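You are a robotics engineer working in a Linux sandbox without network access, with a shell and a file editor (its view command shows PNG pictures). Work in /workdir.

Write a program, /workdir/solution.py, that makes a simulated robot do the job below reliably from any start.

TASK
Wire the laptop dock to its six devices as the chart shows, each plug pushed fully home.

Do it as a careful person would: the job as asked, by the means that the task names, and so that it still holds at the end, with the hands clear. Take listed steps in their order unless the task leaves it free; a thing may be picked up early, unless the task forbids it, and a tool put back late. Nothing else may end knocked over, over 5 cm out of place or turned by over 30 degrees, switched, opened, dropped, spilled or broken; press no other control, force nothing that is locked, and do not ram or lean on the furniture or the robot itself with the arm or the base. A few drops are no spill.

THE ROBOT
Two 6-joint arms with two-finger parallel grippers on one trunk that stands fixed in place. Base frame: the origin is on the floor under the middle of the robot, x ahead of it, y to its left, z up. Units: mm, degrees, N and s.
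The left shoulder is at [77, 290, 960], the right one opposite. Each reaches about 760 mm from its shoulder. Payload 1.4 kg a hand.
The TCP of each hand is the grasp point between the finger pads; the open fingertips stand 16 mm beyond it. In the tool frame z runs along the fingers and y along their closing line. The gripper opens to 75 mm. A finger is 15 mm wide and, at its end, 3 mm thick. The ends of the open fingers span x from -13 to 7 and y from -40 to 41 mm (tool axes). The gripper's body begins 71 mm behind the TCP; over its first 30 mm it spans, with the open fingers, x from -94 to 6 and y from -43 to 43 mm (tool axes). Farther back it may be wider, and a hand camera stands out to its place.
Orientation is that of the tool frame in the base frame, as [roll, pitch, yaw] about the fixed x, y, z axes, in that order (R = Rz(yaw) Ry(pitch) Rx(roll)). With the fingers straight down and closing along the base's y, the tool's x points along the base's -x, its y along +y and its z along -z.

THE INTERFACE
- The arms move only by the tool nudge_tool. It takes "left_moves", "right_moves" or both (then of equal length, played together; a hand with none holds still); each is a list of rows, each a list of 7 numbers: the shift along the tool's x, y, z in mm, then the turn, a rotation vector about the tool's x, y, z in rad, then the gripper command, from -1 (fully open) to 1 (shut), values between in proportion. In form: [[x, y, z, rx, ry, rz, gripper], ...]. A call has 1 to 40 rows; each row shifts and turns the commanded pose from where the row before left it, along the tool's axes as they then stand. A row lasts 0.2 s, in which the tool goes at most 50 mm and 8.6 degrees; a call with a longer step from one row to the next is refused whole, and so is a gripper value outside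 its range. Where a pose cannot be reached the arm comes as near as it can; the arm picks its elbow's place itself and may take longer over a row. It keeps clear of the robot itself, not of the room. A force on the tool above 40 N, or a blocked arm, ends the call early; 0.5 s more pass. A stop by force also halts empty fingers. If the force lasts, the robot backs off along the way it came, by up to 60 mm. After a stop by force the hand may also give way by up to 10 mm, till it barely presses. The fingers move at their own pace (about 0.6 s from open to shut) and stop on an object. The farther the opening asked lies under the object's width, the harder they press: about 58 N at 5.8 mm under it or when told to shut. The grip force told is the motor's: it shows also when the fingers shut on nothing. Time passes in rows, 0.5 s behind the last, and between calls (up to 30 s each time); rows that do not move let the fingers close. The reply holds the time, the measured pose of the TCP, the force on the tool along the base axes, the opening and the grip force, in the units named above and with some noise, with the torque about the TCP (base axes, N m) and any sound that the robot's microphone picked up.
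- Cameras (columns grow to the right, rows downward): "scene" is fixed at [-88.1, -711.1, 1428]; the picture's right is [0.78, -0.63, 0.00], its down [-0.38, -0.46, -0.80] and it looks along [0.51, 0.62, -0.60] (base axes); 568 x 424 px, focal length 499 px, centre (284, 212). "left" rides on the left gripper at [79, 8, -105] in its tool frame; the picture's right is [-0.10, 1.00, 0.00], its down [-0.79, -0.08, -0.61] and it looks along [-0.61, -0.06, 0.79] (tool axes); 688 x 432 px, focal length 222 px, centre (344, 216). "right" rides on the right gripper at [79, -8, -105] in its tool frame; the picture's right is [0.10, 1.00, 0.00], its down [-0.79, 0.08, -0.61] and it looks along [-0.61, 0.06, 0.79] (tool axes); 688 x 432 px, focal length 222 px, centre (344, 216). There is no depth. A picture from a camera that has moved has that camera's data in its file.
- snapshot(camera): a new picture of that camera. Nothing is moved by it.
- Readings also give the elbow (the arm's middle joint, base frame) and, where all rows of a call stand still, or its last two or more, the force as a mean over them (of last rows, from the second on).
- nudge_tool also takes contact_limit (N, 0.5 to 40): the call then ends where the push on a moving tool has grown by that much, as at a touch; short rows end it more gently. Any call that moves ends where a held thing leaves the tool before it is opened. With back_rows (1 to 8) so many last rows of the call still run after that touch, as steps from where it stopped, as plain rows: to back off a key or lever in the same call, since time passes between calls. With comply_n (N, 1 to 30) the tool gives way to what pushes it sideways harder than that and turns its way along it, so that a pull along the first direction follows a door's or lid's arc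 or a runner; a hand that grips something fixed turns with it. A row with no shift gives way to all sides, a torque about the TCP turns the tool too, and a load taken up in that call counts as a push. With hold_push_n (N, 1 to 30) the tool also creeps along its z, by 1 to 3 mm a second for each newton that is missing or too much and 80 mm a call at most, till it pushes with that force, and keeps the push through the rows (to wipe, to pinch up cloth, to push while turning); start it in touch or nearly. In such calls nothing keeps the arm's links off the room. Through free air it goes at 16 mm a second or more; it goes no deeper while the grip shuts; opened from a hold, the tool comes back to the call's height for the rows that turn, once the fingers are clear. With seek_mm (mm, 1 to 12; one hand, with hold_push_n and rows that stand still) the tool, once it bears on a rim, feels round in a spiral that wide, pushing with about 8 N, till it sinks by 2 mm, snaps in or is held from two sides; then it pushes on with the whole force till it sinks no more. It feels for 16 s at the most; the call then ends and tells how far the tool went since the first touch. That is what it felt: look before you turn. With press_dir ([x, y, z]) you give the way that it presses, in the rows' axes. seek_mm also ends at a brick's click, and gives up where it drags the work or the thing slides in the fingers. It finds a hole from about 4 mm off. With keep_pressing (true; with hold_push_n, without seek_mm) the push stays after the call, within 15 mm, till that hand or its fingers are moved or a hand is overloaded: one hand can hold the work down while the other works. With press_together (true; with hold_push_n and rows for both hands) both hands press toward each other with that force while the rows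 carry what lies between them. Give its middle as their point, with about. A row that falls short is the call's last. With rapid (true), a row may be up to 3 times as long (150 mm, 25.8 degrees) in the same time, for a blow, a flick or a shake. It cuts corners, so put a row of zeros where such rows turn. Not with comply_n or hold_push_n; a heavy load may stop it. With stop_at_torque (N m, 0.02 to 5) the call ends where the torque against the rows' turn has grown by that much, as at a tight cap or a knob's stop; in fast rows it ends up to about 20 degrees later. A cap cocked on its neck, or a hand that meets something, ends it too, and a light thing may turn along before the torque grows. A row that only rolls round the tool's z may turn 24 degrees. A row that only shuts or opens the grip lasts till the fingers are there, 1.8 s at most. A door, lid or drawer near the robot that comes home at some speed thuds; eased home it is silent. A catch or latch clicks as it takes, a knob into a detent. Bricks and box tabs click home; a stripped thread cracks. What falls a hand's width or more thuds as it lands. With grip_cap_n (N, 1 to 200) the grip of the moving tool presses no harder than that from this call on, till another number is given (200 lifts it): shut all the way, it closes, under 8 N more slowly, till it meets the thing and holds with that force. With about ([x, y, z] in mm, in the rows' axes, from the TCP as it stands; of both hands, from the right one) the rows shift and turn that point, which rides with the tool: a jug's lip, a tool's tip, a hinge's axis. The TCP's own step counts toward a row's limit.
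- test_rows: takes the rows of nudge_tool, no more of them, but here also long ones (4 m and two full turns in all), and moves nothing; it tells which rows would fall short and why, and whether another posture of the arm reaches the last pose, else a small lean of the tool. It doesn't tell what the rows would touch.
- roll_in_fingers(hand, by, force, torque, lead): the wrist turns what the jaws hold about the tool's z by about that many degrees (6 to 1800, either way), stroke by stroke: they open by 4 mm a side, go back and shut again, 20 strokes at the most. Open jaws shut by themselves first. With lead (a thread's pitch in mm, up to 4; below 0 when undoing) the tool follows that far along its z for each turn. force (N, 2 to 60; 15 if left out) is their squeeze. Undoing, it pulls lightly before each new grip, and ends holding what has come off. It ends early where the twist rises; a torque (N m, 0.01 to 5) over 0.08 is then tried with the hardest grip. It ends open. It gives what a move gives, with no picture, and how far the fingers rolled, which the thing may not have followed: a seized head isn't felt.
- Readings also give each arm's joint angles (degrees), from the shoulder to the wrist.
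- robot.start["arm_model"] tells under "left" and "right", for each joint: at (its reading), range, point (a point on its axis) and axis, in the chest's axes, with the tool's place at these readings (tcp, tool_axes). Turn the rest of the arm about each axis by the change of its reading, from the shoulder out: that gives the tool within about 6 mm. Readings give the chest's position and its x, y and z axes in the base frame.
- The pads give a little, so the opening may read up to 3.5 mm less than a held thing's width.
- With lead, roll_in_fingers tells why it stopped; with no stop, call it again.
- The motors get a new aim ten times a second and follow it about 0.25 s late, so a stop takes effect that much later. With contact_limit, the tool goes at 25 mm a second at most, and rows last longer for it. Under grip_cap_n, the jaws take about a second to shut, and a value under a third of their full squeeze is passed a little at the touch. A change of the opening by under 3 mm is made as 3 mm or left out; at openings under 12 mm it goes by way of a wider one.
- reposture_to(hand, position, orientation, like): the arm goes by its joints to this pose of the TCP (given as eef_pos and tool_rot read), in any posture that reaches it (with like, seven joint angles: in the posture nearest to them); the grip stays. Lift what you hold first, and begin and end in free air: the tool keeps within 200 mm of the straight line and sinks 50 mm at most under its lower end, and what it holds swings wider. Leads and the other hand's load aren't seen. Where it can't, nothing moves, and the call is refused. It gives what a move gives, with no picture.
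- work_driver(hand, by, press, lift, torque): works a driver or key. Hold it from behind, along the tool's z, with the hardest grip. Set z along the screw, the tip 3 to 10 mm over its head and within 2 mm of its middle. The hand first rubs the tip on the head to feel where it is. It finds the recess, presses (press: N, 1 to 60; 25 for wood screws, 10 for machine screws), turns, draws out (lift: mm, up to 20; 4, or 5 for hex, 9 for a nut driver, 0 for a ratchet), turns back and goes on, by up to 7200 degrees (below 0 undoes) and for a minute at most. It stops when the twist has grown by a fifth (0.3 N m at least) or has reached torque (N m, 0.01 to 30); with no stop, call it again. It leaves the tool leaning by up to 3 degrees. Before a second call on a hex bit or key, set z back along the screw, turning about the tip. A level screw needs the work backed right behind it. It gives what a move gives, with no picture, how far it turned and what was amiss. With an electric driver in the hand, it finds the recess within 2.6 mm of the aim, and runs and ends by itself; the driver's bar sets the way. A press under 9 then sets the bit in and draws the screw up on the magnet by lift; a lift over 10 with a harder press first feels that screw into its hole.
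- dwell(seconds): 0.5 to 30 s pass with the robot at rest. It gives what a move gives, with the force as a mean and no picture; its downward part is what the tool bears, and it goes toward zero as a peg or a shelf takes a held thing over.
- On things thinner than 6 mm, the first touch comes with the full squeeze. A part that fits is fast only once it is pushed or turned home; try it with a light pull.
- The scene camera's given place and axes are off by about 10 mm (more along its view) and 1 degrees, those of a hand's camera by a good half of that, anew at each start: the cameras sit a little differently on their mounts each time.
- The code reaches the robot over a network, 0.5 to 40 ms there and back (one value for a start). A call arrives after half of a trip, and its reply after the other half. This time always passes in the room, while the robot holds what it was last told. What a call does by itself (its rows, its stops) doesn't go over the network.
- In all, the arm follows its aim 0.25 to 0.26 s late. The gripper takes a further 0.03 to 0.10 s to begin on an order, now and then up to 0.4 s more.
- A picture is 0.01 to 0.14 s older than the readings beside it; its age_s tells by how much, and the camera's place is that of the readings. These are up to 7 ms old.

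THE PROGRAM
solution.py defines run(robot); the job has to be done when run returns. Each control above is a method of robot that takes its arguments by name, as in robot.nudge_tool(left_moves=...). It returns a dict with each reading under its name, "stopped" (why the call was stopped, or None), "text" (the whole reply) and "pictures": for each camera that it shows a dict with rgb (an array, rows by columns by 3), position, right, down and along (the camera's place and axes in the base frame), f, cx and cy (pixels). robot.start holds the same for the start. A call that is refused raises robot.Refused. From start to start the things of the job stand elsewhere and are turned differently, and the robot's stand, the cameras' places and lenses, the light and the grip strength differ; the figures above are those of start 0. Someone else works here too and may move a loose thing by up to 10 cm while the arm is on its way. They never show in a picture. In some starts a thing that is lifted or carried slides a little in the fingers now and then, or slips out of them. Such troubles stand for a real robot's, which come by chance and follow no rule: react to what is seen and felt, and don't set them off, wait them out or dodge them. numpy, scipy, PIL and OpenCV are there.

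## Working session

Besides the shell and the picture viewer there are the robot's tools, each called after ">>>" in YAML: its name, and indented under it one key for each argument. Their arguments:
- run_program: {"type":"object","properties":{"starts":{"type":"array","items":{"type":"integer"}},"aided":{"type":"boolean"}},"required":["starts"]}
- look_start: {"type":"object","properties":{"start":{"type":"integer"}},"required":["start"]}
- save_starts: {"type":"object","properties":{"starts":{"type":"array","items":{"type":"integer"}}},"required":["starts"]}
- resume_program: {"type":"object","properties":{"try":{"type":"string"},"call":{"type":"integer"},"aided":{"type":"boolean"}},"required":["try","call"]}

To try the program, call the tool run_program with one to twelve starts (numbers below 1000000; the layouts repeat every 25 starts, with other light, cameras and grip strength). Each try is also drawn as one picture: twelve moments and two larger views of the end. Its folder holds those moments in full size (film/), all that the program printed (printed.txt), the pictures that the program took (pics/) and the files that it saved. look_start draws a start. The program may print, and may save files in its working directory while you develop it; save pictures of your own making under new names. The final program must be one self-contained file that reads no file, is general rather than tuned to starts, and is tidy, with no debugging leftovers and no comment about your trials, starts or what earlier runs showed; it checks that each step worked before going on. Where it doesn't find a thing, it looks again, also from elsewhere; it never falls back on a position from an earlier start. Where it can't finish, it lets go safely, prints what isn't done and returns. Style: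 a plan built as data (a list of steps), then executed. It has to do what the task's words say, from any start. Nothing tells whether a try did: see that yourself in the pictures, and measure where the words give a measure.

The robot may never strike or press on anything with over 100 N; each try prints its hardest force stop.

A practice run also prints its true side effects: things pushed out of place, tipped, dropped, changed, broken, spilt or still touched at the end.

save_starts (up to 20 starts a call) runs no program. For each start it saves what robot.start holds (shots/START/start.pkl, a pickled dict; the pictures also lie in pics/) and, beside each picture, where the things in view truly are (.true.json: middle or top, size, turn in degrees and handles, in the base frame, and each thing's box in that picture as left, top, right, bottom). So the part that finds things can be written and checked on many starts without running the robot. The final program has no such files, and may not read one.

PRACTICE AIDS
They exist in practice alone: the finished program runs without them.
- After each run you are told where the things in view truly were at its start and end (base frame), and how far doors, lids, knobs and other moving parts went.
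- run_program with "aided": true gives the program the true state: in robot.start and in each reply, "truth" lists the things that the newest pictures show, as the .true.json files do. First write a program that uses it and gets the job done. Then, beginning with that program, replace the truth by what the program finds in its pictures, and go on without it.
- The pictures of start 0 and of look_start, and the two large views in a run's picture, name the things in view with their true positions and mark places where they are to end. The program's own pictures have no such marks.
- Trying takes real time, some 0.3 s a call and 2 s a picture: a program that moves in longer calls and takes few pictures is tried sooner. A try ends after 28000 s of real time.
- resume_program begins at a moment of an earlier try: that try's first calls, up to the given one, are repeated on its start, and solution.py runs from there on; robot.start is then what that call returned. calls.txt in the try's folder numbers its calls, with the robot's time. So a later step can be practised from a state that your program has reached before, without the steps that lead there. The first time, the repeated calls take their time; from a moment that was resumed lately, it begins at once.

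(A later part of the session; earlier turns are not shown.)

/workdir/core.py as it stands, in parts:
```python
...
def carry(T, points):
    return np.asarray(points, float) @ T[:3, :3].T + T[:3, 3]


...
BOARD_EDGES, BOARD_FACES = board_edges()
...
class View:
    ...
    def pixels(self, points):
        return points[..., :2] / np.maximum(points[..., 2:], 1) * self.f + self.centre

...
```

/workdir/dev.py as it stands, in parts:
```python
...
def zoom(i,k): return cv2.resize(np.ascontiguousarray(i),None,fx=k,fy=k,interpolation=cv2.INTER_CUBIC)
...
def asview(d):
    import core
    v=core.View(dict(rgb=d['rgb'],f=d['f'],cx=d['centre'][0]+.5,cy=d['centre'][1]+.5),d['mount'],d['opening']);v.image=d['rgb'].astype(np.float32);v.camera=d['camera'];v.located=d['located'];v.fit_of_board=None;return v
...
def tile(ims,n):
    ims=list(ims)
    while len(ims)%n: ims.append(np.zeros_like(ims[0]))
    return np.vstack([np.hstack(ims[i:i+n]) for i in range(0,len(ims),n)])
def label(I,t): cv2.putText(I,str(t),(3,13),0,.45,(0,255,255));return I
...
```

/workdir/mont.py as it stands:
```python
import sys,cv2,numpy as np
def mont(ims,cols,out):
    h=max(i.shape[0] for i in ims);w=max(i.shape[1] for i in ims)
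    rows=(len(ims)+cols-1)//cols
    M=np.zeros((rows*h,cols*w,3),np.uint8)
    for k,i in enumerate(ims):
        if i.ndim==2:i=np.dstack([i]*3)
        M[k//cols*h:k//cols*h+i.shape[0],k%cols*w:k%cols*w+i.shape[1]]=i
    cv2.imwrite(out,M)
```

>>> run_program:
  starts: [1,2,3,4,5,6,7,8,10,17,21,24]
  aided: true

```text
start 1: the program crashed; ended at 30 s after 21 calls; force stops 0; side effects: none; picture: runs/010_start1/film.png
truly, at the start (base frame, mm): black lead middle [439.0, 255.0, 743.0]; black plug middle [380.0, 431.0, 745.0], turned 18.0 degrees; black plug middle [497.0, 78.0, 745.0], turned -162.0 degrees; yellow lead middle [379.0, -366.0, 743.0]; yellow plug middle [379.0, -177.0, 746.0], turned 0.0 degrees; yellow plug middle [379.0, -556.0, 746.0], turned -180.0 degrees; blue lead middle [431.0, 110.0, 743.0]; blue plug middle [431.0, 297.0, 745.0], turned 0.0 degrees; blue plug middle [430.0, -77.0, 744.0], turned 180.0 degrees; white lead middle [420.0, -338.0, 743.0]; white plug middle [419.0, -151.0, 744.0], turned 0.0 degrees; white plug middle [421.0, -525.0, 744.0], turned -180.0 degrees; red lead middle [329.0, 136.0, 743.0]; red plug middle [348.0, 321.0, 745.0], turned -6.0 degrees; red plug middle [310.0, -49.0, 745.0], turned 174.0 degrees; green lead middle [334.0, -335.0, 743.0]
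truly, at the end (base frame, mm): black lead middle [439.0, 255.0, 743.0]; black plug middle [380.0, 431.0, 745.0], turned 18.0 degrees; black plug middle [497.0, 78.0, 745.0], turned -162.0 degrees; yellow lead middle [379.0, -366.0, 743.0]; yellow plug middle [379.0, -177.0, 746.0], turned 0.0 degrees; yellow plug middle [379.0, -556.0, 746.0], turned -180.0 degrees; blue lead middle [431.0, 110.0, 743.0]; blue plug middle [431.0, 297.0, 745.0], turned 0.0 degrees; blue plug middle [430.0, -77.0, 744.0], turned 180.0 degrees; white lead middle [420.0, -338.0, 743.0]; white plug middle [419.0, -151.0, 744.0], turned 0.0 degrees; white plug middle [421.0, -525.0, 744.0], turned -180.0 degrees; red lead middle [329.0, 136.0, 743.0]; red plug middle [348.0, 321.0, 745.0], turned -6.0 degrees; red plug middle [310.0, -49.0, 745.0], turned 174.0 degrees; green lead middle [334.0, -335.0, 743.0]
calibrate True
calibrate True
find True board True 0.96/181 [ 2.5   1.45  1.18  1.06 -1.05 -0.81] (509.1 -74.0 740.0 | r0.0 p0.0 y1.6)
board True 0.97/225 [-0.9   3.73  3.88  0.02 -0.29 -0.17]
board True 0.95/134 [ 0.06  0.04 -0.26 -0.13  0.07  0.14]
board True 0.93/89 [-0.1   0.39  0.09 -0.15  0.05  0.14]
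board True 0.96/164 [-0.11 -1.29 -1.    0.27 -0.08  0.14]
board True 0.95/127 [-0.9  -0.59  0.1   0.19  0.16  0.21]
[-1.08  0.27  0.65 -1.33  1.64 -0.9  -7.72 -8.49  5.42  0.28 -0.07 -0.36  0.15 -0.16  0.03 -0.02 -0.06 -0.07]
find True board True 0.93/175 [-0.42  1.57  1.06  1.19  0.19  0.15] (503.7 -83.0 740.0 | r0.0 p0.0 y0.6)
board True 0.93/301 [0.15 0.32 1.   0.22 0.08 0.13]
board True 0.89/137 [ 0.   -0.28  1.27 -0.06  0.3   0.41]
board True 0.96/190 [-0.33 -0.66 -0.12 -0.48 -0.11 -0.7 ]
Traceback (most recent call last):
  File "solution.py", line 689, in run
    base(A, y); v = A.look(); print(fitinfo(v)); keep('survey', A, v, truth=robot.last_truth)
    ~~~~^^^^^^
  File "solution.py", line 680, in base
    def base(A, y): A.move(A.to_board @ hand((335, y * A.sign, 930)), speed=45)
                    ~~~~~~^^^^^^^^^^^^^^^^^^^^^^^^^^^^^^^^^^^^^^^^^^^^^^^^^^^^^
  File "solution.py", line 511, in move
    raise Stuck("out of the %s arm's reach" % self.side)
<run_path>.Stuck: out of the right arm's reach

start 2: the program ran to its end; ended at 34 s after 25 calls; force stops 0; side effects: none; picture: runs/010_start2/film.png
truly, at the start (base frame, mm): black lead middle [358.0, 194.0, 743.0]; black plug middle [366.0, 381.0, 745.0], turned -3.0 degrees; black plug middle [350.0, 9.0, 745.0], turned 177.0 degrees; yellow lead middle [433.0, -270.0, 743.0]; yellow plug middle [442.0, -81.0, 746.0], turned -3.0 degrees; yellow plug middle [424.0, -459.0, 746.0], turned 177.0 degrees; blue lead middle [507.0, 218.0, 743.0]; blue plug middle [504.0, 405.0, 744.0], turned 1.0 degrees; blue plug middle [509.0, 31.0, 744.0], turned -179.0 degrees; white lead middle [483.0, -233.0, 743.0]; white plug middle [502.0, -47.0, 744.0], turned -6.0 degrees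; white plug middle [465.0, -419.0, 744.0], turned 174.0 degrees; red lead middle [423.0, 173.0, 743.0]; red plug middle [413.0, 358.0, 745.0], turned 3.0 degrees; red plug middle [433.0, -13.0, 745.0], turned -177.0 degrees; green lead middle [370.0, -236.0, 743.0]
truly, at the end (base frame, mm): black lead middle [358.0, 194.0, 743.0]; black plug middle [366.0, 381.0, 745.0], turned -3.0 degrees; black plug middle [350.0, 9.0, 745.0], turned 177.0 degrees; yellow lead middle [433.0, -270.0, 743.0]; yellow plug middle [442.0, -81.0, 746.0], turned -3.0 degrees; yellow plug middle [424.0, -459.0, 746.0], turned 177.0 degrees; blue lead middle [507.0, 218.0, 743.0]; blue plug middle [504.0, 405.0, 744.0], turned 1.0 degrees; blue plug middle [509.0, 31.0, 744.0], turned -179.0 degrees; white lead middle [483.0, -233.0, 743.0]; white plug middle [502.0, -47.0, 744.0], turned -6.0 degrees; white plug middle [465.0, -419.0, 744.0], turned 174.0 degrees; red lead middle [423.0, 173.0, 743.0]; red plug middle [413.0, 358.0, 745.0], turned 3.0 degrees; red plug middle [433.0, -13.0, 745.0], turned -177.0 degrees; green lead middle [370.0, -236.0, 743.0]
calibrate True
calibrate True
find True board True 0.54/44 [-4.23  2.1   1.81  2.25  1.91  1.39] (581.0 -83.7 740.0 | r0.0 p0.0 y3.6)
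board True 0.45/104 [ 3.1  14.49  3.19  1.44 -1.    0.1 ]
board False None
board False None
board True 0.50/29 [ 0.6   0.8  -0.28  0.89  0.3   0.06]
board True 0.51/42 [ 4.95 -3.95  6.22 -0.99  2.03  1.61]
[ -2.11  -1.25  -0.55  -0.4   -1.12  -1.73 -11.    -8.97 -10.24   0.56  -0.01  -0.02   0.5   -0.98   0.04   0.32  -0.02  -0.02]
find False board False 0.25/21 [-40.61  16.    52.57   4.65  -0.42  -2.84] (540.0 -40.0 740.0 | r0.0 p0.0 y0.0)
board True 0.96/271 [ 9.15  9.06 13.77 -0.77  0.28  1.91]
board True 0.87/111 [-0.82 -1.31  0.52  0.12  0.25  0.58]
board True 0.92/137 [-0.58  0.33 -0.04 -0.01 -0.02  0.45]
board True 0.96/41 [ 0.24 -1.25 -1.34  0.13  0.33  0.27]
board True 0.93/69 [ 0.52 -1.14  0.14  0.35 -0.15 -0.23]
[  0.32   0.07   1.39  -0.73   1.34  -1.09 -10.67  -7.65   6.36  -0.08   0.06  -0.26   0.23  -0.05  -0.03  -0.06  -0.09  -0.04]
== saved begin at call 25

start 3: the program ran to its end; ended at 34 s after 25 calls; force stops 0; side effects: none; picture: runs/010_start3/film.png
truly, at the start (base frame, mm): black lead middle [431.0, 98.0, 744.0]; black plug middle [473.0, 281.0, 745.0], turned -11.0 degrees; black plug middle [372.0, -78.0, 745.0], turned 159.0 degrees; yellow lead middle [462.0, -441.0, 746.0]; yellow plug middle [444.0, -255.0, 746.0], turned 5.0 degrees; yellow plug middle [480.0, -627.0, 746.0], turned -177.0 degrees; blue lead middle [509.0, -11.0, 743.0]; blue plug middle [480.0, 174.0, 744.0], turned 9.0 degrees; blue plug middle [538.0, -196.0, 744.0], turned -171.0 degrees; white lead middle [460.0, -382.0, 744.0]; white plug middle [460.0, -197.0, 744.0], turned 0.0 degrees; white plug middle [447.0, -565.0, 744.0], turned 174.0 degrees; red lead middle [409.0, 48.0, 743.0]; red plug middle [405.0, 233.0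, 745.0], turned 1.0 degrees; red plug middle [413.0, -138.0, 745.0], turned -179.0 degrees; green lead middle [469.0, -491.0, 747.0]
truly, at the end (base frame, mm): black lead middle [431.0, 98.0, 744.0]; black plug middle [473.0, 281.0, 745.0], turned -11.0 degrees; black plug middle [372.0, -78.0, 745.0], turned 159.0 degrees; yellow lead middle [462.0, -441.0, 746.0]; yellow plug middle [444.0, -255.0, 746.0], turned 5.0 degrees; yellow plug middle [480.0, -627.0, 746.0], turned -177.0 degrees; blue lead middle [509.0, -11.0, 743.0]; blue plug middle [480.0, 174.0, 744.0], turned 9.0 degrees; blue plug middle [538.0, -196.0, 744.0], turned -171.0 degrees; white lead middle [460.0, -382.0, 744.0]; white plug middle [460.0, -197.0, 744.0], turned 0.0 degrees; white plug middle [447.0, -565.0, 744.0], turned 174.0 degrees; red lead middle [409.0, 48.0, 743.0]; red plug middle [405.0, 233.0, 745.0], turned 1.0 degrees; red plug middle [413.0, -138.0, 745.0], turned -179.0 degrees; green lead middle [469.0, -491.0, 747.0]
calibrate True
calibrate True
find True board True 0.93/134 [ 2.6   4.63  0.22  2.57 -1.25 -0.97] (542.5 -184.3 740.0 | r0.0 p0.0 y-2.3)
board True 0.95/177 [ 3.53 -1.39 -3.26  0.08  0.5   0.63]
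board True 0.96/92 [ 0.45  0.55 -0.38  0.01  0.04  0.51]
board True 0.92/50 [ 0.56  0.1   0.62 -0.29  0.15  0.12]
board True 0.95/151 [-1.13 -0.46 -0.2   0.03 -0.39 -0.15]
board True 0.95/108 [-2.08 -2.06 -0.49  0.37 -0.02 -0.07]
[ 2.76 -0.12  0.37 -2.2   2.53  2.81 -0.89 13.47  4.17  0.25 -0.09 -0.35 -0.1  -0.08 -0.06 -0.28 -0.07 -0.05]
find True board True 0.96/120 [-1.26  2.41  0.61  1.47  0.59  0.46] (551.0 -188.2 740.0 | r0.0 p0.0 y-2.0)
board True 0.94/322 [ 0.23  4.71  5.25 -0.15  0.37  0.5 ]
board True 0.98/180 [ 0.3   0.3   0.39 -0.16  0.03 -0.01]
board True 0.97/232 [-0.55 -0.65 -0.41 -0.5   0.21  0.15]
board True 0.95/99 [ 0.55 -0.65  0.01  0.35  0.14 -0.08]
board True 0.96/102 [ 0.66 -1.17 -0.93  0.18  0.01  0.  ]
[-1.38 -0.47  1.35 -1.93  1.35 -1.28 -8.07 10.35  4.76  0.28  0.13 -0.47  0.   -0.1  -0.05 -0.18 -0.15 -0.13]
== saved begin at call 25

start 4: the program ran to its end; ended at 35 s after 25 calls; force stops 0; side effects: none; picture: runs/010_start4/film.png
truly, at the start (base frame, mm): black lead middle [446.0, 203.0, 743.0]; black plug middle [440.0, 390.0, 745.0], turned 2.0 degrees; black plug middle [452.0, 17.0, 745.0], turned -178.0 degrees; yellow lead middle [439.0, -338.0, 743.0]; yellow plug middle [415.0, -150.0, 746.0], turned 7.0 degrees; yellow plug middle [463.0, -526.0, 746.0], turned -173.0 degrees; blue lead middle [516.0, 120.0, 743.0]; blue plug middle [535.0, 306.0, 744.0], turned -6.0 degrees; blue plug middle [497.0, -66.0, 744.0], turned 174.0 degrees; white lead middle [486.0, -332.0, 743.0]; white plug middle [470.0, -146.0, 744.0], turned 5.0 degrees; white plug middle [503.0, -518.0, 744.0], turned -175.0 degrees; red lead middle [381.0, 142.0, 743.0]; red plug middle [396.0, 327.0, 745.0], turned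 -5.0 degrees; red plug middle [366.0, -44.0, 745.0], turned 175.0 degrees; green lead middle [398.0, -293.0, 743.0]
truly, at the end (base frame, mm): black lead middle [446.0, 203.0, 743.0]; black plug middle [440.0, 390.0, 745.0], turned 2.0 degrees; black plug middle [452.0, 17.0, 745.0], turned -178.0 degrees; yellow lead middle [439.0, -338.0, 743.0]; yellow plug middle [415.0, -150.0, 746.0], turned 7.0 degrees; yellow plug middle [463.0, -526.0, 746.0], turned -173.0 degrees; blue lead middle [516.0, 120.0, 743.0]; blue plug middle [535.0, 306.0, 744.0], turned -6.0 degrees; blue plug middle [497.0, -66.0, 744.0], turned 174.0 degrees; white lead middle [486.0, -332.0, 743.0]; white plug middle [470.0, -146.0, 744.0], turned 5.0 degrees; white plug middle [503.0, -518.0, 744.0], turned -175.0 degrees; red lead middle [381.0, 142.0, 743.0]; red plug middle [396.0, 327.0, 745.0], turned -5.0 degrees; red plug middle [366.0, -44.0, 745.0], turned 175.0 degrees; green lead middle [398.0, -293.0, 743.0]
calibrate True
calibrate True
find True board True 0.58/46 [ 3.22  2.61 -2.87 -0.62 -1.64 -1.3 ] (579.8 -122.8 740.0 | r0.0 p0.0 y1.0)
board True 0.53/112 [11.02 -5.06  3.19 -0.27  1.1   0.61]
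board True 0.50/66 [24.84  0.01 -8.72 -3.47  1.39 -1.37]
board True 0.52/68 [ 1.57 -0.68  1.57  0.09  0.43  0.01]
board True 0.51/85 [ 1.38 -1.81 -0.09  0.74  0.01  0.12]
board True 0.61/73 [ 9.12  5.54  2.87 -0.78  1.06  0.72]
[  2.09  -2.27   2.76   4.44  -0.78   1.1   51.99 -13.93  -7.64   2.15   0.11  -0.98   0.46  -0.56  -0.04   0.19  -0.15   0.01]
find True board True 0.90/140 [ 0.56  2.03  0.6   1.11 -0.25 -0.17] (556.1 -92.0 740.0 | r0.0 p0.0 y-3.1)
board True 0.92/308 [ 1.68  4.39  7.28 -0.39  0.28  0.61]
board True 0.89/177 [ 0.85  0.03  0.43 -0.18  0.21  0.17]
board True 0.95/208 [-0.11 -0.16 -0.2  -0.37  0.23  0.1 ]
board True 0.91/135 [ 0.18 -0.86 -0.79  0.28  0.16 -0.07]
board True 0.90/148 [-0.45  0.02  0.43  0.1  -0.28 -0.16]
[-2.57 -0.35  1.34 -1.88  0.17 -2.5  -9.57 14.65  5.49  0.33 -0.06 -0.45 -0.16 -0.05 -0.06 -0.11 -0.1  -0.07]
== saved begin at call 25

start 5: the program ran to its end; ended at 34 s after 25 calls; force stops 0; side effects: none; picture: runs/010_start5/film.png
truly, at the start (base frame, mm): black lead middle [323.0, 179.0, 743.0]; black plug middle [355.0, 363.0, 745.0], turned -10.0 degrees; black plug middle [290.0, -4.0, 745.0], turned 170.0 degrees; yellow lead middle [372.0, -353.0, 743.0]; yellow plug middle [397.0, -165.0, 746.0], turned -8.0 degrees; yellow plug middle [347.0, -541.0, 746.0], turned 172.0 degrees; blue lead middle [380.0, 94.0, 743.0]; blue plug middle [380.0, 281.0, 744.0], turned 0.0 degrees; blue plug middle [378.0, -92.0, 745.0], turned 179.0 degrees; white lead middle [423.0, -286.0, 743.0]; white plug middle [418.0, -100.0, 744.0], turned 2.0 degrees; white plug middle [428.0, -473.0, 744.0], turned -178.0 degrees; red lead middle [386.0, 16.0, 744.0]; red plug middle [433.0, 196.0, 745.0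], turned -14.0 degrees; red plug middle [337.0, -163.0, 745.0], turned 165.0 degrees; green lead middle [272.0, -384.0, 743.0]
truly, at the end (base frame, mm): black lead middle [323.0, 179.0, 743.0]; black plug middle [355.0, 363.0, 745.0], turned -10.0 degrees; black plug middle [290.0, -4.0, 745.0], turned 170.0 degrees; yellow lead middle [372.0, -353.0, 743.0]; yellow plug middle [397.0, -165.0, 746.0], turned -8.0 degrees; yellow plug middle [347.0, -541.0, 746.0], turned 172.0 degrees; blue lead middle [380.0, 94.0, 743.0]; blue plug middle [380.0, 281.0, 744.0], turned 0.0 degrees; blue plug middle [378.0, -92.0, 745.0], turned 179.0 degrees; white lead middle [423.0, -286.0, 743.0]; white plug middle [418.0, -100.0, 744.0], turned 2.0 degrees; white plug middle [428.0, -473.0, 744.0], turned -178.0 degrees; red lead middle [386.0, 16.0, 744.0]; red plug middle [433.0, 196.0, 745.0], turned -14.0 degrees; red plug middle [337.0, -163.0, 745.0], turned 165.0 degrees; green lead middle [272.0, -384.0, 743.0]
calibrate True
calibrate True
find True board True 0.95/216 [-0.62  5.95  0.44  3.1   0.27  0.16] (450.2 -126.0 740.0 | r0.0 p0.0 y-1.7)
board True 0.94/182 [-1.59 -1.36 -1.27  0.09  0.26  0.27]
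board True 0.92/105 [ 0.54 -0.6  -1.44  0.09  0.14  0.49]
board True 0.92/71 [-0.17  0.48  0.64 -0.17 -0.02  0.06]
board True 0.95/205 [-0.75 -1.54 -1.97  0.2  -0.18 -0.08]
board True 0.92/120 [-0.14 -1.72 -1.38  0.24 -0.07 -0.2 ]
[ 1.61 -0.05  0.35 -3.45  1.13  1.62 -5.2  14.2   3.05  0.36 -0.37 -0.31 -0.05  0.09  0.01  0.05 -0.04 -0.07]
find True board True 0.92/221 [ 0.45  1.41 -0.25  0.58 -0.19 -0.14] (456.0 -127.1 740.0 | r0.0 p0.0 y1.9)
board True 0.94/327 [ 1.1  -1.35 -2.45 -0.08 -0.49 -0.56]
board True 0.93/139 [-0.18 -0.32  0.64 -0.13 -0.04 -0.14]
board True 0.96/225 [-1.11 -0.5  -0.55 -0.02 -0.03 -0.13]
board True 0.93/222 [ 0.35 -0.45 -0.8   0.11  0.33 -0.09]
board True 0.93/188 [-0.07 -1.6  -1.18  0.26 -0.19 -0.06]
[  1.83  -0.02   0.68  -1.04  -0.13   1.93   6.96 -11.56   2.75   0.29   0.31  -0.29  -0.    -0.15   0.01   0.02  -0.05  -0.05]
== saved begin at call 25

start 6: the program crashed; ended at 32 s after 23 calls; force stops 0; side effects: none; picture: runs/010_start6/film.png
truly, at the start (base frame, mm): black lead middle [418.0, 172.0, 748.0]; black plug middle [438.0, 356.0, 746.0], turned -5.0 degrees; black plug middle [406.0, -15.0, 745.0], turned 176.0 degrees; yellow lead middle [481.0, -270.0, 743.0]; yellow plug middle [490.0, -81.0, 746.0], turned -3.0 degrees; yellow plug middle [472.0, -460.0, 746.0], turned 177.0 degrees; blue lead middle [448.0, 114.0, 743.0]; blue plug middle [439.0, 302.0, 744.0], turned 3.0 degrees; blue plug middle [454.0, -72.0, 744.0], turned -178.0 degrees; white lead middle [447.0, -377.0, 743.0]; white plug middle [439.0, -190.0, 744.0], turned 3.0 degrees; white plug middle [459.0, -563.0, 744.0], turned -176.0 degrees; red lead middle [396.0, 57.0, 743.0]; red plug middle [462.0, 230.0, 746.0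], turned -22.0 degrees; red plug middle [333.0, -117.0, 745.0], turned 160.0 degrees; green lead middle [347.0, -331.0, 743.0]
truly, at the end (base frame, mm): black lead middle [418.0, 172.0, 748.0]; black plug middle [438.0, 356.0, 746.0], turned -5.0 degrees; black plug middle [406.0, -15.0, 745.0], turned 176.0 degrees; yellow lead middle [481.0, -270.0, 743.0]; yellow plug middle [490.0, -81.0, 746.0], turned -3.0 degrees; yellow plug middle [472.0, -460.0, 746.0], turned 177.0 degrees; blue lead middle [448.0, 114.0, 743.0]; blue plug middle [439.0, 302.0, 744.0], turned 3.0 degrees; blue plug middle [454.0, -72.0, 744.0], turned -178.0 degrees; white lead middle [447.0, -377.0, 743.0]; white plug middle [439.0, -190.0, 744.0], turned 3.0 degrees; white plug middle [459.0, -563.0, 744.0], turned -176.0 degrees; red lead middle [396.0, 57.0, 743.0]; red plug middle [462.0, 230.0, 746.0], turned -22.0 degrees; red plug middle [333.0, -117.0, 745.0], turned 160.0 degrees; green lead middle [347.0, -331.0, 743.0]
calibrate True
calibrate True
find True board True 0.86/120 [ 3.45 -1.42  0.75 -0.29 -1.5  -1.18] (500.1 -133.0 740.0 | r0.0 p0.0 y-0.6)
board True 0.94/168 [ 0.21 -0.05  0.09 -0.08  0.19  0.32]
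board True 0.94/107 [-0.28  0.77 -0.17  0.19  0.24  0.62]
board True 0.89/56 [-0.04  0.29  0.53 -0.02 -0.05  0.07]
board True 0.85/125 [-0.59 -1.23 -0.56  0.24 -0.17 -0.06]
board True 0.86/94 [-0.29 -0.86 -0.19  0.25  0.15  0.17]
[ 0.9   0.01  1.18 -0.33  1.58  1.01  4.94 -0.68  5.44  0.33 -0.05 -0.39  0.03 -0.07 -0.02  0.   -0.07 -0.03]
find True board True 0.94/175 [-2.52  1.99  0.2   0.97  1.02  0.79] (501.9 -138.8 740.0 | r0.0 p0.0 y-3.1)
board True 0.94/295 [-0.81  5.36  6.77 -0.19  0.72  0.73]
board True 0.93/141 [ 1.35  0.41 -0.02  0.03  0.11  0.06]
board True 0.96/234 [-0.06 -0.72 -0.31 -0.45  0.16  0.12]
board True 0.95/181 [ 0.51 -1.02 -0.36  0.3   0.26 -0.25]
Traceback (most recent call last):
  File "solution.py", line 689, in run
    base(A, y); v = A.look(); print(fitinfo(v)); keep('survey', A, v, truth=robot.last_truth)
    ~~~~^^^^^^
  File "solution.py", line 680, in base
    def base(A, y): A.move(A.to_board @ hand((335, y * A.sign, 930)), speed=45)
                    ~~~~~~^^^^^^^^^^^^^^^^^^^^^^^^^^^^^^^^^^^^^^^^^^^^^^^^^^^^^
  File "solution.py", line 511, in move
    raise Stuck("out of the %s arm's reach" % self.side)
<run_path>.Stuck: out of the right arm's reach

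start 7: the program ran to its end; ended at 34 s after 25 calls; force stops 0; side effects: none; picture: runs/010_start7/film.png
truly, at the start (base frame, mm): black lead middle [340.0, 217.0, 743.0]; black plug middle [318.0, 403.0, 745.0], turned 7.0 degrees; black plug middle [361.0, 33.0, 745.0], turned -173.0 degrees; yellow lead middle [434.0, -343.0, 743.0]; yellow plug middle [429.0, -153.0, 746.0], turned 10.0 degrees; yellow plug middle [403.0, -529.0, 746.0], turned 168.0 degrees; blue lead middle [445.0, 87.0, 743.0]; blue plug middle [417.0, 271.0, 744.0], turned 9.0 degrees; blue plug middle [462.0, -98.0, 744.0], turned -179.0 degrees; white lead middle [494.0, -188.0, 743.0]; white plug middle [500.0, -1.0, 744.0], turned 1.0 degrees; white plug middle [486.0, -375.0, 744.0], turned 179.0 degrees; red lead middle [384.0, 137.0, 743.0]; red plug middle [393.0, 323.0, 745.0], turned -3.0 degrees; red plug middle [375.0, -49.0, 745.0], turned 177.0 degrees; green lead middle [330.0, -311.0, 743.0]
truly, at the end (base frame, mm): black lead middle [340.0, 217.0, 743.0]; black plug middle [318.0, 403.0, 745.0], turned 7.0 degrees; black plug middle [361.0, 33.0, 745.0], turned -173.0 degrees; yellow lead middle [434.0, -343.0, 743.0]; yellow plug middle [429.0, -153.0, 746.0], turned 10.0 degrees; yellow plug middle [403.0, -529.0, 746.0], turned 168.0 degrees; blue lead middle [445.0, 87.0, 743.0]; blue plug middle [417.0, 271.0, 744.0], turned 9.0 degrees; blue plug middle [462.0, -98.0, 744.0], turned -179.0 degrees; white lead middle [494.0, -188.0, 743.0]; white plug middle [500.0, -1.0, 744.0], turned 1.0 degrees; white plug middle [486.0, -375.0, 744.0], turned 179.0 degrees; red lead middle [384.0, 137.0, 743.0]; red plug middle [393.0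, 323.0, 745.0], turned -3.0 degrees; red plug middle [375.0, -49.0, 745.0], turned 177.0 degrees; green lead middle [330.0, -311.0, 743.0]
calibrate True
calibrate True
find True board True 0.94/170 [ 5.4  -0.4   1.47  0.39 -2.37 -1.8 ] (523.7 -58.4 740.0 | r0.0 p0.0 y6.9)
board True 0.95/223 [-1.52 10.03 12.07  0.12 -1.6  -1.52]
board True 0.95/136 [-0.12 -1.79 -0.32 -0.67 -0.19 -0.01]
board True 0.92/109 [-1.92  0.79  0.02  0.23 -0.55 -0.72]
board True 0.94/173 [-0.32 -2.01 -2.39  0.45  0.07  0.18]
board True 0.94/139 [-1.15  0.77  0.82 -0.02  0.14  0.08]
[ -5.57   0.35   0.7   -0.81   2.92  -5.44 -21.62 -38.59   4.93   0.5    0.39  -0.39  -0.3    0.24   0.09   0.19  -0.04  -0.05]
find True board True 0.90/152 [-6.02 -6.04 -0.13 -2.49  2.52  2.02] (501.3 -71.5 740.0 | r0.0 p0.0 y-0.5)
board True 0.91/290 [-2.77  2.33  0.63 -0.74 -0.14  0.01]
board True 0.88/128 [ 0.08 -0.11  0.49 -0.21 -0.03 -0.25]
board True 0.92/176 [-0.49 -0.41 -0.27 -0.19 -0.1  -0.14]
board True 0.89/169 [ 0.63 -0.42 -0.23  0.07  0.29 -0.  ]
board True 0.88/139 [ 1.29 -0.92 -0.9   0.17  0.15  0.08]
[ 0.18 -0.35  1.76  2.92  1.79  0.19 15.89 13.83  1.86  0.32  0.05 -0.39 -0.07 -0.07 -0.    0.26 -0.14 -0.12]
== saved begin at call 25

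start 8: the program ran to its end; ended at 34 s after 25 calls; force stops 0; side effects: none; picture: runs/010_start8/film.png
truly, at the start (base frame, mm): black lead middle [346.0, 249.0, 744.0]; black plug middle [318.0, 434.0, 745.0], turned 6.0 degrees; black plug middle [358.0, 64.0, 745.0], turned -174.0 degrees; yellow lead middle [337.0, -331.0, 743.0]; yellow plug middle [324.0, -142.0, 746.0], turned 4.0 degrees; yellow plug middle [351.0, -520.0, 746.0], turned -176.0 degrees; blue lead middle [380.0, 145.0, 743.0]; blue plug middle [380.0, 332.0, 744.0], turned 0.0 degrees; blue plug middle [380.0, -42.0, 744.0], turned 180.0 degrees; white lead middle [405.0, -242.0, 743.0]; white plug middle [414.0, -56.0, 744.0], turned -3.0 degrees; white plug middle [398.0, -428.0, 744.0], turned 177.0 degrees; red lead middle [308.0, 126.0, 743.0]; red plug middle [315.0, 312.0, 745.0], turned -2.0 degrees; red plug middle [302.0, -60.0, 745.0], turned 178.0 degrees; green lead middle [374.0, -419.0, 743.0]
truly, at the end (base frame, mm): black lead middle [346.0, 249.0, 744.0]; black plug middle [318.0, 434.0, 745.0], turned 6.0 degrees; black plug middle [358.0, 64.0, 745.0], turned -174.0 degrees; yellow lead middle [337.0, -331.0, 743.0]; yellow plug middle [324.0, -142.0, 746.0], turned 4.0 degrees; yellow plug middle [351.0, -520.0, 746.0], turned -176.0 degrees; blue lead middle [380.0, 145.0, 743.0]; blue plug middle [380.0, 332.0, 744.0], turned 0.0 degrees; blue plug middle [380.0, -42.0, 744.0], turned 180.0 degrees; white lead middle [405.0, -242.0, 743.0]; white plug middle [414.0, -56.0, 744.0], turned -3.0 degrees; white plug middle [398.0, -428.0, 744.0], turned 177.0 degrees; red lead middle [308.0, 126.0, 743.0]; red plug middle [315.0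, 312.0, 745.0], turned -2.0 degrees; red plug middle [302.0, -60.0, 745.0], turned 178.0 degrees; green lead middle [374.0, -419.0, 743.0]
calibrate True
calibrate True
find True board True 0.91/197 [-0.29 -2.64  0.41 -0.86  0.1   0.07] (453.0 -82.2 740.0 | r0.0 p0.0 y-0.6)
board True 0.96/227 [-0.73  0.1   0.29 -0.03  0.53  0.31]
board True 0.95/135 [-0.09  0.01 -0.6   0.02  0.14  0.25]
board True 0.95/87 [-0.65  0.91  0.29  0.24 -0.25 -0.01]
board True 0.91/191 [-0.54 -1.34 -0.95  0.22 -0.21  0.11]
board True 0.90/129 [-0.98 -0.45  0.51  0.21  0.27  0.3 ]
[ 0.37  0.27  0.71 -0.24 -0.79  0.42  5.96  3.    4.51  0.34 -0.03 -0.37  0.08 -0.27 -0.01 -0.05 -0.05 -0.  ]
find True board True 0.90/231 [ 6.46 10.9   1.29  4.75 -2.55 -1.79] (458.1 -89.2 740.0 | r0.0 p0.0 y1.4)
board True 0.92/309 [ 0.84 -0.25 -0.34  0.32 -0.05 -0.16]
board True 0.89/140 [-0.09  0.4   1.19 -0.18  0.22  0.21]
board True 0.97/201 [-0.19  0.3   0.02  0.03 -0.08 -0.3 ]
board True 0.89/211 [ 0.06 -0.87 -2.71 -0.07  0.3  -0.04]
board True 0.69/130 [ 0.69 -2.14 -2.16  0.41  0.14  0.31]
[  1.13  -0.04  -0.22  -5.97  -0.61   1.02 -16.68 -21.41   2.53   0.41  -0.14  -0.41   0.18   0.12   0.04  -0.14  -0.02  -0.09]
== saved begin at call 25

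start 10: the program ran to its end; ended at 35 s after 25 calls; force stops 0; side effects: none; picture: runs/010_start10/film.png
truly, at the start (base frame, mm): black lead middle [378.0, 265.0, 743.0]; black plug middle [359.0, 450.0, 745.0], turned 6.0 degrees; black plug middle [395.0, 79.0, 745.0], turned -174.0 degrees; yellow lead middle [497.0, -271.0, 744.0]; yellow plug middle [505.0, -95.0, 746.0], turned -19.0 degrees; yellow plug middle [532.0, -453.0, 746.0], turned -175.0 degrees; blue lead middle [511.0, 272.0, 743.0]; blue plug middle [536.0, 458.0, 744.0], turned -8.0 degrees; blue plug middle [486.0, 87.0, 744.0], turned 172.0 degrees; white lead middle [496.0, -205.0, 744.0]; white plug middle [477.0, -20.0, 744.0], turned 4.0 degrees; white plug middle [526.0, -390.0, 749.0], turned -170.0 degrees; red lead middle [442.0, 229.0, 743.0]; red plug middle [436.0, 415.0, 745.0], turned 2.0 degrees; red plug middle [447.0, 43.0, 745.0], turned -178.0 degrees; green lead middle [400.0, -221.0, 743.0]
truly, at the end (base frame, mm): black lead middle [378.0, 265.0, 743.0]; black plug middle [359.0, 450.0, 745.0], turned 6.0 degrees; black plug middle [395.0, 79.0, 745.0], turned -174.0 degrees; yellow lead middle [497.0, -271.0, 744.0]; yellow plug middle [505.0, -95.0, 746.0], turned -19.0 degrees; yellow plug middle [532.0, -453.0, 746.0], turned -175.0 degrees; blue lead middle [511.0, 272.0, 743.0]; blue plug middle [536.0, 458.0, 744.0], turned -8.0 degrees; blue plug middle [486.0, 87.0, 744.0], turned 172.0 degrees; white lead middle [496.0, -205.0, 744.0]; white plug middle [477.0, -20.0, 744.0], turned 4.0 degrees; white plug middle [526.0, -390.0, 749.0], turned -170.0 degrees; red lead middle [442.0, 229.0, 743.0]; red plug middle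 [436.0, 415.0, 745.0], turned 2.0 degrees; red plug middle [447.0, 43.0, 745.0], turned -178.0 degrees; green lead middle [400.0, -221.0, 743.0]
calibrate True
calibrate True
find True board True 0.80/59 [ 6.32 -1.81  7.27  0.94 -1.41 -0.76] (589.9 -14.3 740.0 | r0.0 p0.0 y-2.9)
board True 0.67/201 [ 12.03  -9.01 -15.99   0.45   0.91   0.34]
board True 0.54/108 [ 5.1   5.24  0.84 -0.19  1.46  0.78]
board True 0.50/88 [-4.66 -2.14 -2.85  0.53 -0.62 -1.2 ]
board True 0.69/42 [-1.43 -0.49 -0.71 -0.19 -0.57  0.34]
board True 0.82/112 [ 6.26 -5.56  6.74  0.35  2.58  2.3 ]
[  2.67  -1.84  -2.82   5.39   0.1    2.08  28.98  -3.3  -15.38   3.2    1.55  -0.48  -0.3   -0.27  -0.24   0.09   0.25   0.37]
find True board True 0.96/182 [-2.34  2.39 -0.86  0.79  1.09  0.84] (553.9 17.6 740.0 | r0.0 p0.0 y-0.3)
board True 0.95/282 [-0.01  0.48  1.38 -0.19  0.14 -0.03]
board True 0.91/207 [ 0.19 -0.94  0.24 -0.36 -0.01  0.06]
board True 0.91/138 [ 0.05 -0.65  0.38 -0.42 -0.04 -0.28]
board True 0.95/178 [ 0.66 -0.43 -0.33  0.18  0.32 -0.08]
board True 0.93/145 [ 0.85 -1.23 -0.27  0.29 -0.06  0.05]
[ 0.08 -0.11  0.88 -1.18  1.59  0.16 -2.09  3.22  4.44  0.04 -0.35 -0.26  0.03  0.27  0.05 -0.19 -0.09 -0.07]
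== saved begin at call 25

start 17: the program ran to its end; ended at 36 s after 25 calls; force stops 0; side effects: none; picture: runs/010_start17/film.png
truly, at the start (base frame, mm): black lead middle [445.0, 119.0, 743.0]; black plug middle [395.0, 298.0, 745.0], turned 15.0 degrees; black plug middle [494.0, -60.0, 745.0], turned -164.0 degrees; yellow lead middle [462.0, -312.0, 744.0]; yellow plug middle [414.0, -132.0, 746.0], turned 10.0 degrees; yellow plug middle [494.0, -494.0, 746.0], turned -178.0 degrees; blue lead middle [519.0, 68.0, 743.0]; blue plug middle [519.0, 255.0, 744.0], turned 0.0 degrees; blue plug middle [518.0, -119.0, 744.0], turned 180.0 degrees; white lead middle [513.0, -163.0, 743.0]; white plug middle [511.0, 24.0, 744.0], turned 2.0 degrees; white plug middle [515.0, -349.0, 744.0], turned -179.0 degrees; red lead middle [450.0, 230.0, 743.0]; red plug middle [455.0, 416.0, 745.0], turned -2.0 degrees; red plug middle [442.0, 44.0, 746.0], turned 176.0 degrees; green lead middle [495.0, -368.0, 744.0]
truly, at the end (base frame, mm): black lead middle [445.0, 119.0, 743.0]; black plug middle [395.0, 298.0, 745.0], turned 15.0 degrees; black plug middle [494.0, -60.0, 745.0], turned -164.0 degrees; yellow lead middle [462.0, -312.0, 744.0]; yellow plug middle [414.0, -132.0, 746.0], turned 10.0 degrees; yellow plug middle [494.0, -494.0, 746.0], turned -178.0 degrees; blue lead middle [519.0, 68.0, 743.0]; blue plug middle [519.0, 255.0, 744.0], turned 0.0 degrees; blue plug middle [518.0, -119.0, 744.0], turned 180.0 degrees; white lead middle [513.0, -163.0, 743.0]; white plug middle [511.0, 24.0, 744.0], turned 2.0 degrees; white plug middle [515.0, -349.0, 744.0], turned -179.0 degrees; red lead middle [450.0,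 230.0, 743.0]; red plug middle [455.0, 416.0, 745.0], turned -2.0 degrees; red plug middle [442.0, 44.0, 746.0], turned 176.0 degrees; green lead middle [495.0, -368.0, 744.0]
calibrate True
calibrate True
find True board True 0.94/56 [ 3.22 -2.7  -0.85 -1.68 -1.45 -1.16] (555.1 -32.4 740.0 | r0.0 p0.0 y0.7)
board True 0.97/256 [-0.79  0.1   1.4  -0.31  0.25 -0.31]
board True 0.89/131 [ 0.57 -1.18 -0.95 -0.27 -0.03  0.12]
board True 0.95/125 [-0.85 -0.68 -0.25 -0.24  0.06 -0.04]
board True 0.93/68 [-0.12 -0.44 -0.38  0.1  -0.18 -0.01]
board True 0.95/95 [ 0.42 -0.25  0.71  0.26  0.39  0.17]
[ -0.71  -0.01   0.86   1.67   0.7   -0.86   8.12 -10.77   3.     0.19  -0.23  -0.14   0.04   0.04   0.05  -0.13  -0.05  -0.  ]
find True board True 0.92/65 [-3.92 -5.1  -3.69 -3.89  1.84  1.53] (558.8 -30.7 740.0 | r0.0 p0.0 y-3.6)
board True 0.93/275 [ 1.84  0.66  6.54 -1.11  0.2   0.84]
board True 0.84/127 [ 1.97 -0.71 -1.14 -0.08 -0.14  0.03]
board True 0.94/160 [ 0.53 -1.56 -1.03 -0.38  0.34  0.26]
board True 0.93/112 [ 1.01 -0.46 -0.97  0.02  0.47  0.17]
board True 0.92/132 [-1.59  0.    1.03  0.3  -0.44 -0.42]
[-3.07 -0.21  1.72  4.23 -0.03 -3.28 14.98 28.72  2.23 -0.07 -0.21 -0.05 -0.05 -0.12 -0.06 -0.09 -0.12 -0.03]
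== saved begin at call 25

start 21: the program ran to its end; ended at 35 s after 25 calls; force stops 0; side effects: none; picture: runs/010_start21/film.png
truly, at the start (base frame, mm): black lead middle [317.0, 261.0, 743.0]; black plug middle [368.0, 440.0, 745.0], turned -16.0 degrees; black plug middle [266.0, 82.0, 745.0], turned 164.0 degrees; yellow lead middle [365.0, -176.0, 743.0]; yellow plug middle [398.0, 10.0, 746.0], turned -10.0 degrees; yellow plug middle [333.0, -362.0, 746.0], turned 173.0 degrees; blue lead middle [409.0, 80.0, 743.0]; blue plug middle [398.0, 267.0, 744.0], turned 3.0 degrees; blue plug middle [420.0, -106.0, 744.0], turned -177.0 degrees; white lead middle [394.0, -302.0, 744.0]; white plug middle [321.0, -130.0, 744.0], turned 30.0 degrees; white plug middle [432.0, -483.0, 744.0], turned -171.0 degrees; red lead middle [383.0, 189.0, 743.0]; red plug middle [431.0, 367.0, 745.0], turned -12.0 degrees; red plug middle [355.0, 2.0, 745.0], turned 168.0 degrees; green lead middle [269.0, -246.0, 743.0]
truly, at the end (base frame, mm): black lead middle [317.0, 261.0, 743.0]; black plug middle [368.0, 440.0, 745.0], turned -16.0 degrees; black plug middle [266.0, 82.0, 745.0], turned 164.0 degrees; yellow lead middle [365.0, -176.0, 743.0]; yellow plug middle [398.0, 10.0, 746.0], turned -10.0 degrees; yellow plug middle [333.0, -362.0, 746.0], turned 173.0 degrees; blue lead middle [409.0, 80.0, 743.0]; blue plug middle [398.0, 267.0, 744.0], turned 3.0 degrees; blue plug middle [420.0, -106.0, 744.0], turned -177.0 degrees; white lead middle [394.0, -302.0, 744.0]; white plug middle [321.0, -130.0, 744.0], turned 30.0 degrees; white plug middle [432.0, -483.0, 744.0], turned -171.0 degrees; red lead middle [383.0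, 189.0, 743.0]; red plug middle [431.0, 367.0, 745.0], turned -12.0 degrees; red plug middle [355.0, 2.0, 745.0], turned 168.0 degrees; green lead middle [269.0, -246.0, 743.0]
calibrate True
calibrate True
find True board True 0.94/215 [ 0.3  -3.16  0.13 -1.31 -0.14 -0.11] (448.9 -36.9 740.0 | r0.0 p0.0 y-2.1)
board True 0.97/261 [-0.32 -0.71 -1.45  0.09  0.62  0.3 ]
board True 0.93/143 [ 1.14 -0.61 -0.67 -0.11  0.3   0.44]
board True 0.95/138 [-0.32 -0.17  0.03 -0.04  0.12  0.02]
board True 0.94/239 [ 0.27  0.08 -0.11  0.02 -0.16 -0.22]
board True 0.93/155 [-0.02 -1.44 -0.97  0.29 -0.03  0.02]
[ 1.8   0.02  0.86  0.16 -0.56  1.62 11.61  8.01  3.3   0.38 -0.11 -0.38 -0.13  0.05 -0.03 -0.05 -0.07 -0.04]
find True board True 0.94/215 [ -4.36 -12.09   0.74  -5.78   2.24   1.96] (455.0 -22.9 740.0 | r0.0 p0.0 y-2.7)
board True 0.95/286 [-4.04  5.93  1.6  -0.52  0.82  1.04]
board True 0.64/102 [ 0.75 -0.66  0.1  -0.21  0.21  0.32]
board True 0.92/152 [ 0.05 -1.11 -1.28 -0.51  0.27  0.06]
board True 0.93/244 [ 0.54 -0.44 -1.45  0.05  0.27 -0.09]
board True 0.91/158 [ 1.6   0.17 -0.42 -0.    0.34  0.31]
[-2.4   0.01  0.66  5.81  0.48 -2.52 15.12 27.64 -4.03 -0.2  -0.09  0.1   0.32  0.55 -0.05  0.53 -0.09 -0.1 ]
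== saved begin at call 25

start 24: the program ran to its end; ended at 34 s after 25 calls; force stops 0; side effects: none; picture: runs/010_start24/film.png
truly, at the start (base frame, mm): black lead middle [322.0, 92.0, 743.0]; black plug middle [304.0, 278.0, 745.0], turned 5.0 degrees; black plug middle [339.0, -93.0, 745.0], turned -175.0 degrees; yellow lead middle [407.0, -362.0, 743.0]; yellow plug middle [404.0, -172.0, 746.0], turned 1.0 degrees; yellow plug middle [410.0, -551.0, 746.0], turned -179.0 degrees; blue lead middle [424.0, 48.0, 743.0]; blue plug middle [416.0, 235.0, 744.0], turned 8.0 degrees; blue plug middle [465.0, -136.0, 744.0], turned -172.0 degrees; white lead middle [469.0, -370.0, 743.0]; white plug middle [495.0, -185.0, 744.0], turned -8.0 degrees; white plug middle [443.0, -554.0, 744.0], turned 172.0 degrees; red lead middle [424.0, 152.0, 743.0]; red plug middle [391.0, 335.0, 745.0], turned 10.0 degrees; red plug middle [457.0, -31.0, 745.0], turned -170.0 degrees; green lead middle [336.0, -338.0, 743.0]
truly, at the end (base frame, mm): black lead middle [322.0, 92.0, 743.0]; black plug middle [304.0, 278.0, 745.0], turned 5.0 degrees; black plug middle [339.0, -93.0, 745.0], turned -175.0 degrees; yellow lead middle [407.0, -362.0, 743.0]; yellow plug middle [404.0, -172.0, 746.0], turned 1.0 degrees; yellow plug middle [410.0, -551.0, 746.0], turned -179.0 degrees; blue lead middle [424.0, 48.0, 743.0]; blue plug middle [416.0, 235.0, 744.0], turned 8.0 degrees; blue plug middle [465.0, -136.0, 744.0], turned -172.0 degrees; white lead middle [469.0, -370.0, 743.0]; white plug middle [495.0, -185.0, 744.0], turned -8.0 degrees; white plug middle [443.0, -554.0, 744.0], turned 172.0 degrees; red lead middle [424.0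, 152.0, 743.0]; red plug middle [391.0, 335.0, 745.0], turned 10.0 degrees; red plug middle [457.0, -31.0, 745.0], turned -170.0 degrees; green lead middle [336.0, -338.0, 743.0]
calibrate True
calibrate True
find True board True 0.94/177 [ 2.78 -4.27  0.34 -1.67 -1.2  -0.98] (509.0 -131.3 740.0 | r0.0 p0.0 y1.3)
board True 0.95/179 [-0.62  2.47  2.99 -0.11  0.01 -0.29]
board True 0.94/109 [-0.6   0.42 -0.31 -0.02 -0.07  0.3 ]
board True 0.91/74 [-0.08  0.3   0.57  0.05 -0.14 -0.14]
board True 0.94/187 [-0.54 -0.98 -0.76  0.1  -0.18  0.2 ]
board True 0.91/130 [ 0.21 -1.21  0.08  0.35  0.36  0.2 ]
[ -1.08   0.14   1.33   0.46   0.51  -1.03   3.69 -11.21   5.76   0.27  -0.09  -0.33  -0.02  -0.11   0.04  -0.12  -0.09  -0.03]
find True board True 0.96/148 [ 3.17  3.1   0.68  1.69 -1.46 -1.09] (506.4 -132.7 740.0 | r0.0 p0.0 y0.8)
board True 0.94/301 [-0.03 -0.1   0.98  0.13 -0.43 -0.18]
board True 0.94/128 [ 0.06  0.14  0.81 -0.06  0.15  0.18]
board True 0.95/200 [-0.4   0.27 -0.6   0.02  0.08  0.04]
board True 0.96/146 [ 0.59 -0.89 -0.93  0.06  0.36 -0.08]
board True 0.94/166 [ 0.39 -1.62 -0.5   0.41 -0.31 -0.14]
[  0.46  -0.08   0.79  -3.11  -1.14   0.44  -3.46 -10.25   5.43   0.22   0.25  -0.35   0.02  -0.22  -0.02  -0.22  -0.06  -0.03]
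== saved begin at call 25
```

```bash
cd /workdir && cat >> dev.py <<'E'
def runlog(n,s): return pickle.load(open(f'/workdir/runs/{n:03d}_start{s}/log.pkl','rb'))
def whole(v,items=(),k=1):
    import core
    I=zoom(np.clip(v.image[...,::-1]*1.2,0,255).astype(np.uint8),k)
    for X,c in items:
        X=core.carry(np.linalg.inv(v.camera),X);X=X[X[:,2]>20]
        for u in (v.pixels(X)+.5)*k-.5:
            if 0<=u[0]<I.shape[1]-1 and 0<=u[1]<I.shape[0]-1: I[int(u[1]+.5),int(u[0]+.5)]=c
    return I[::-1,::-1].copy()
E
cat > s3.py <<'E'
from dev import *
from core import *
ims=[]
for s,i in ((2,0),(4,0),(2,6),(21,8)):
    d=runlog(10,s)[i];v=asview(d);ims.append(label(whole(v,[(BOARD_EDGES.points,(255,0,255))])[40:400],(s,d['tag'],d['side'])))
cv2.imwrite('v/a.png',tile(ims,2))
E
python3 s3.py; python3 -c "
import pickle;print(pickle.load(open('shots/0/start.pkl','rb'))['arm_model']['right']['range'])"
```

```text
[[-148.0, 173.0], [-88.0, 118.0], [0.0, 0.0], [2.0, 175.0], [-88.0, 88.0], [2.0, 178.0], [-118.0, 118.0]]
```

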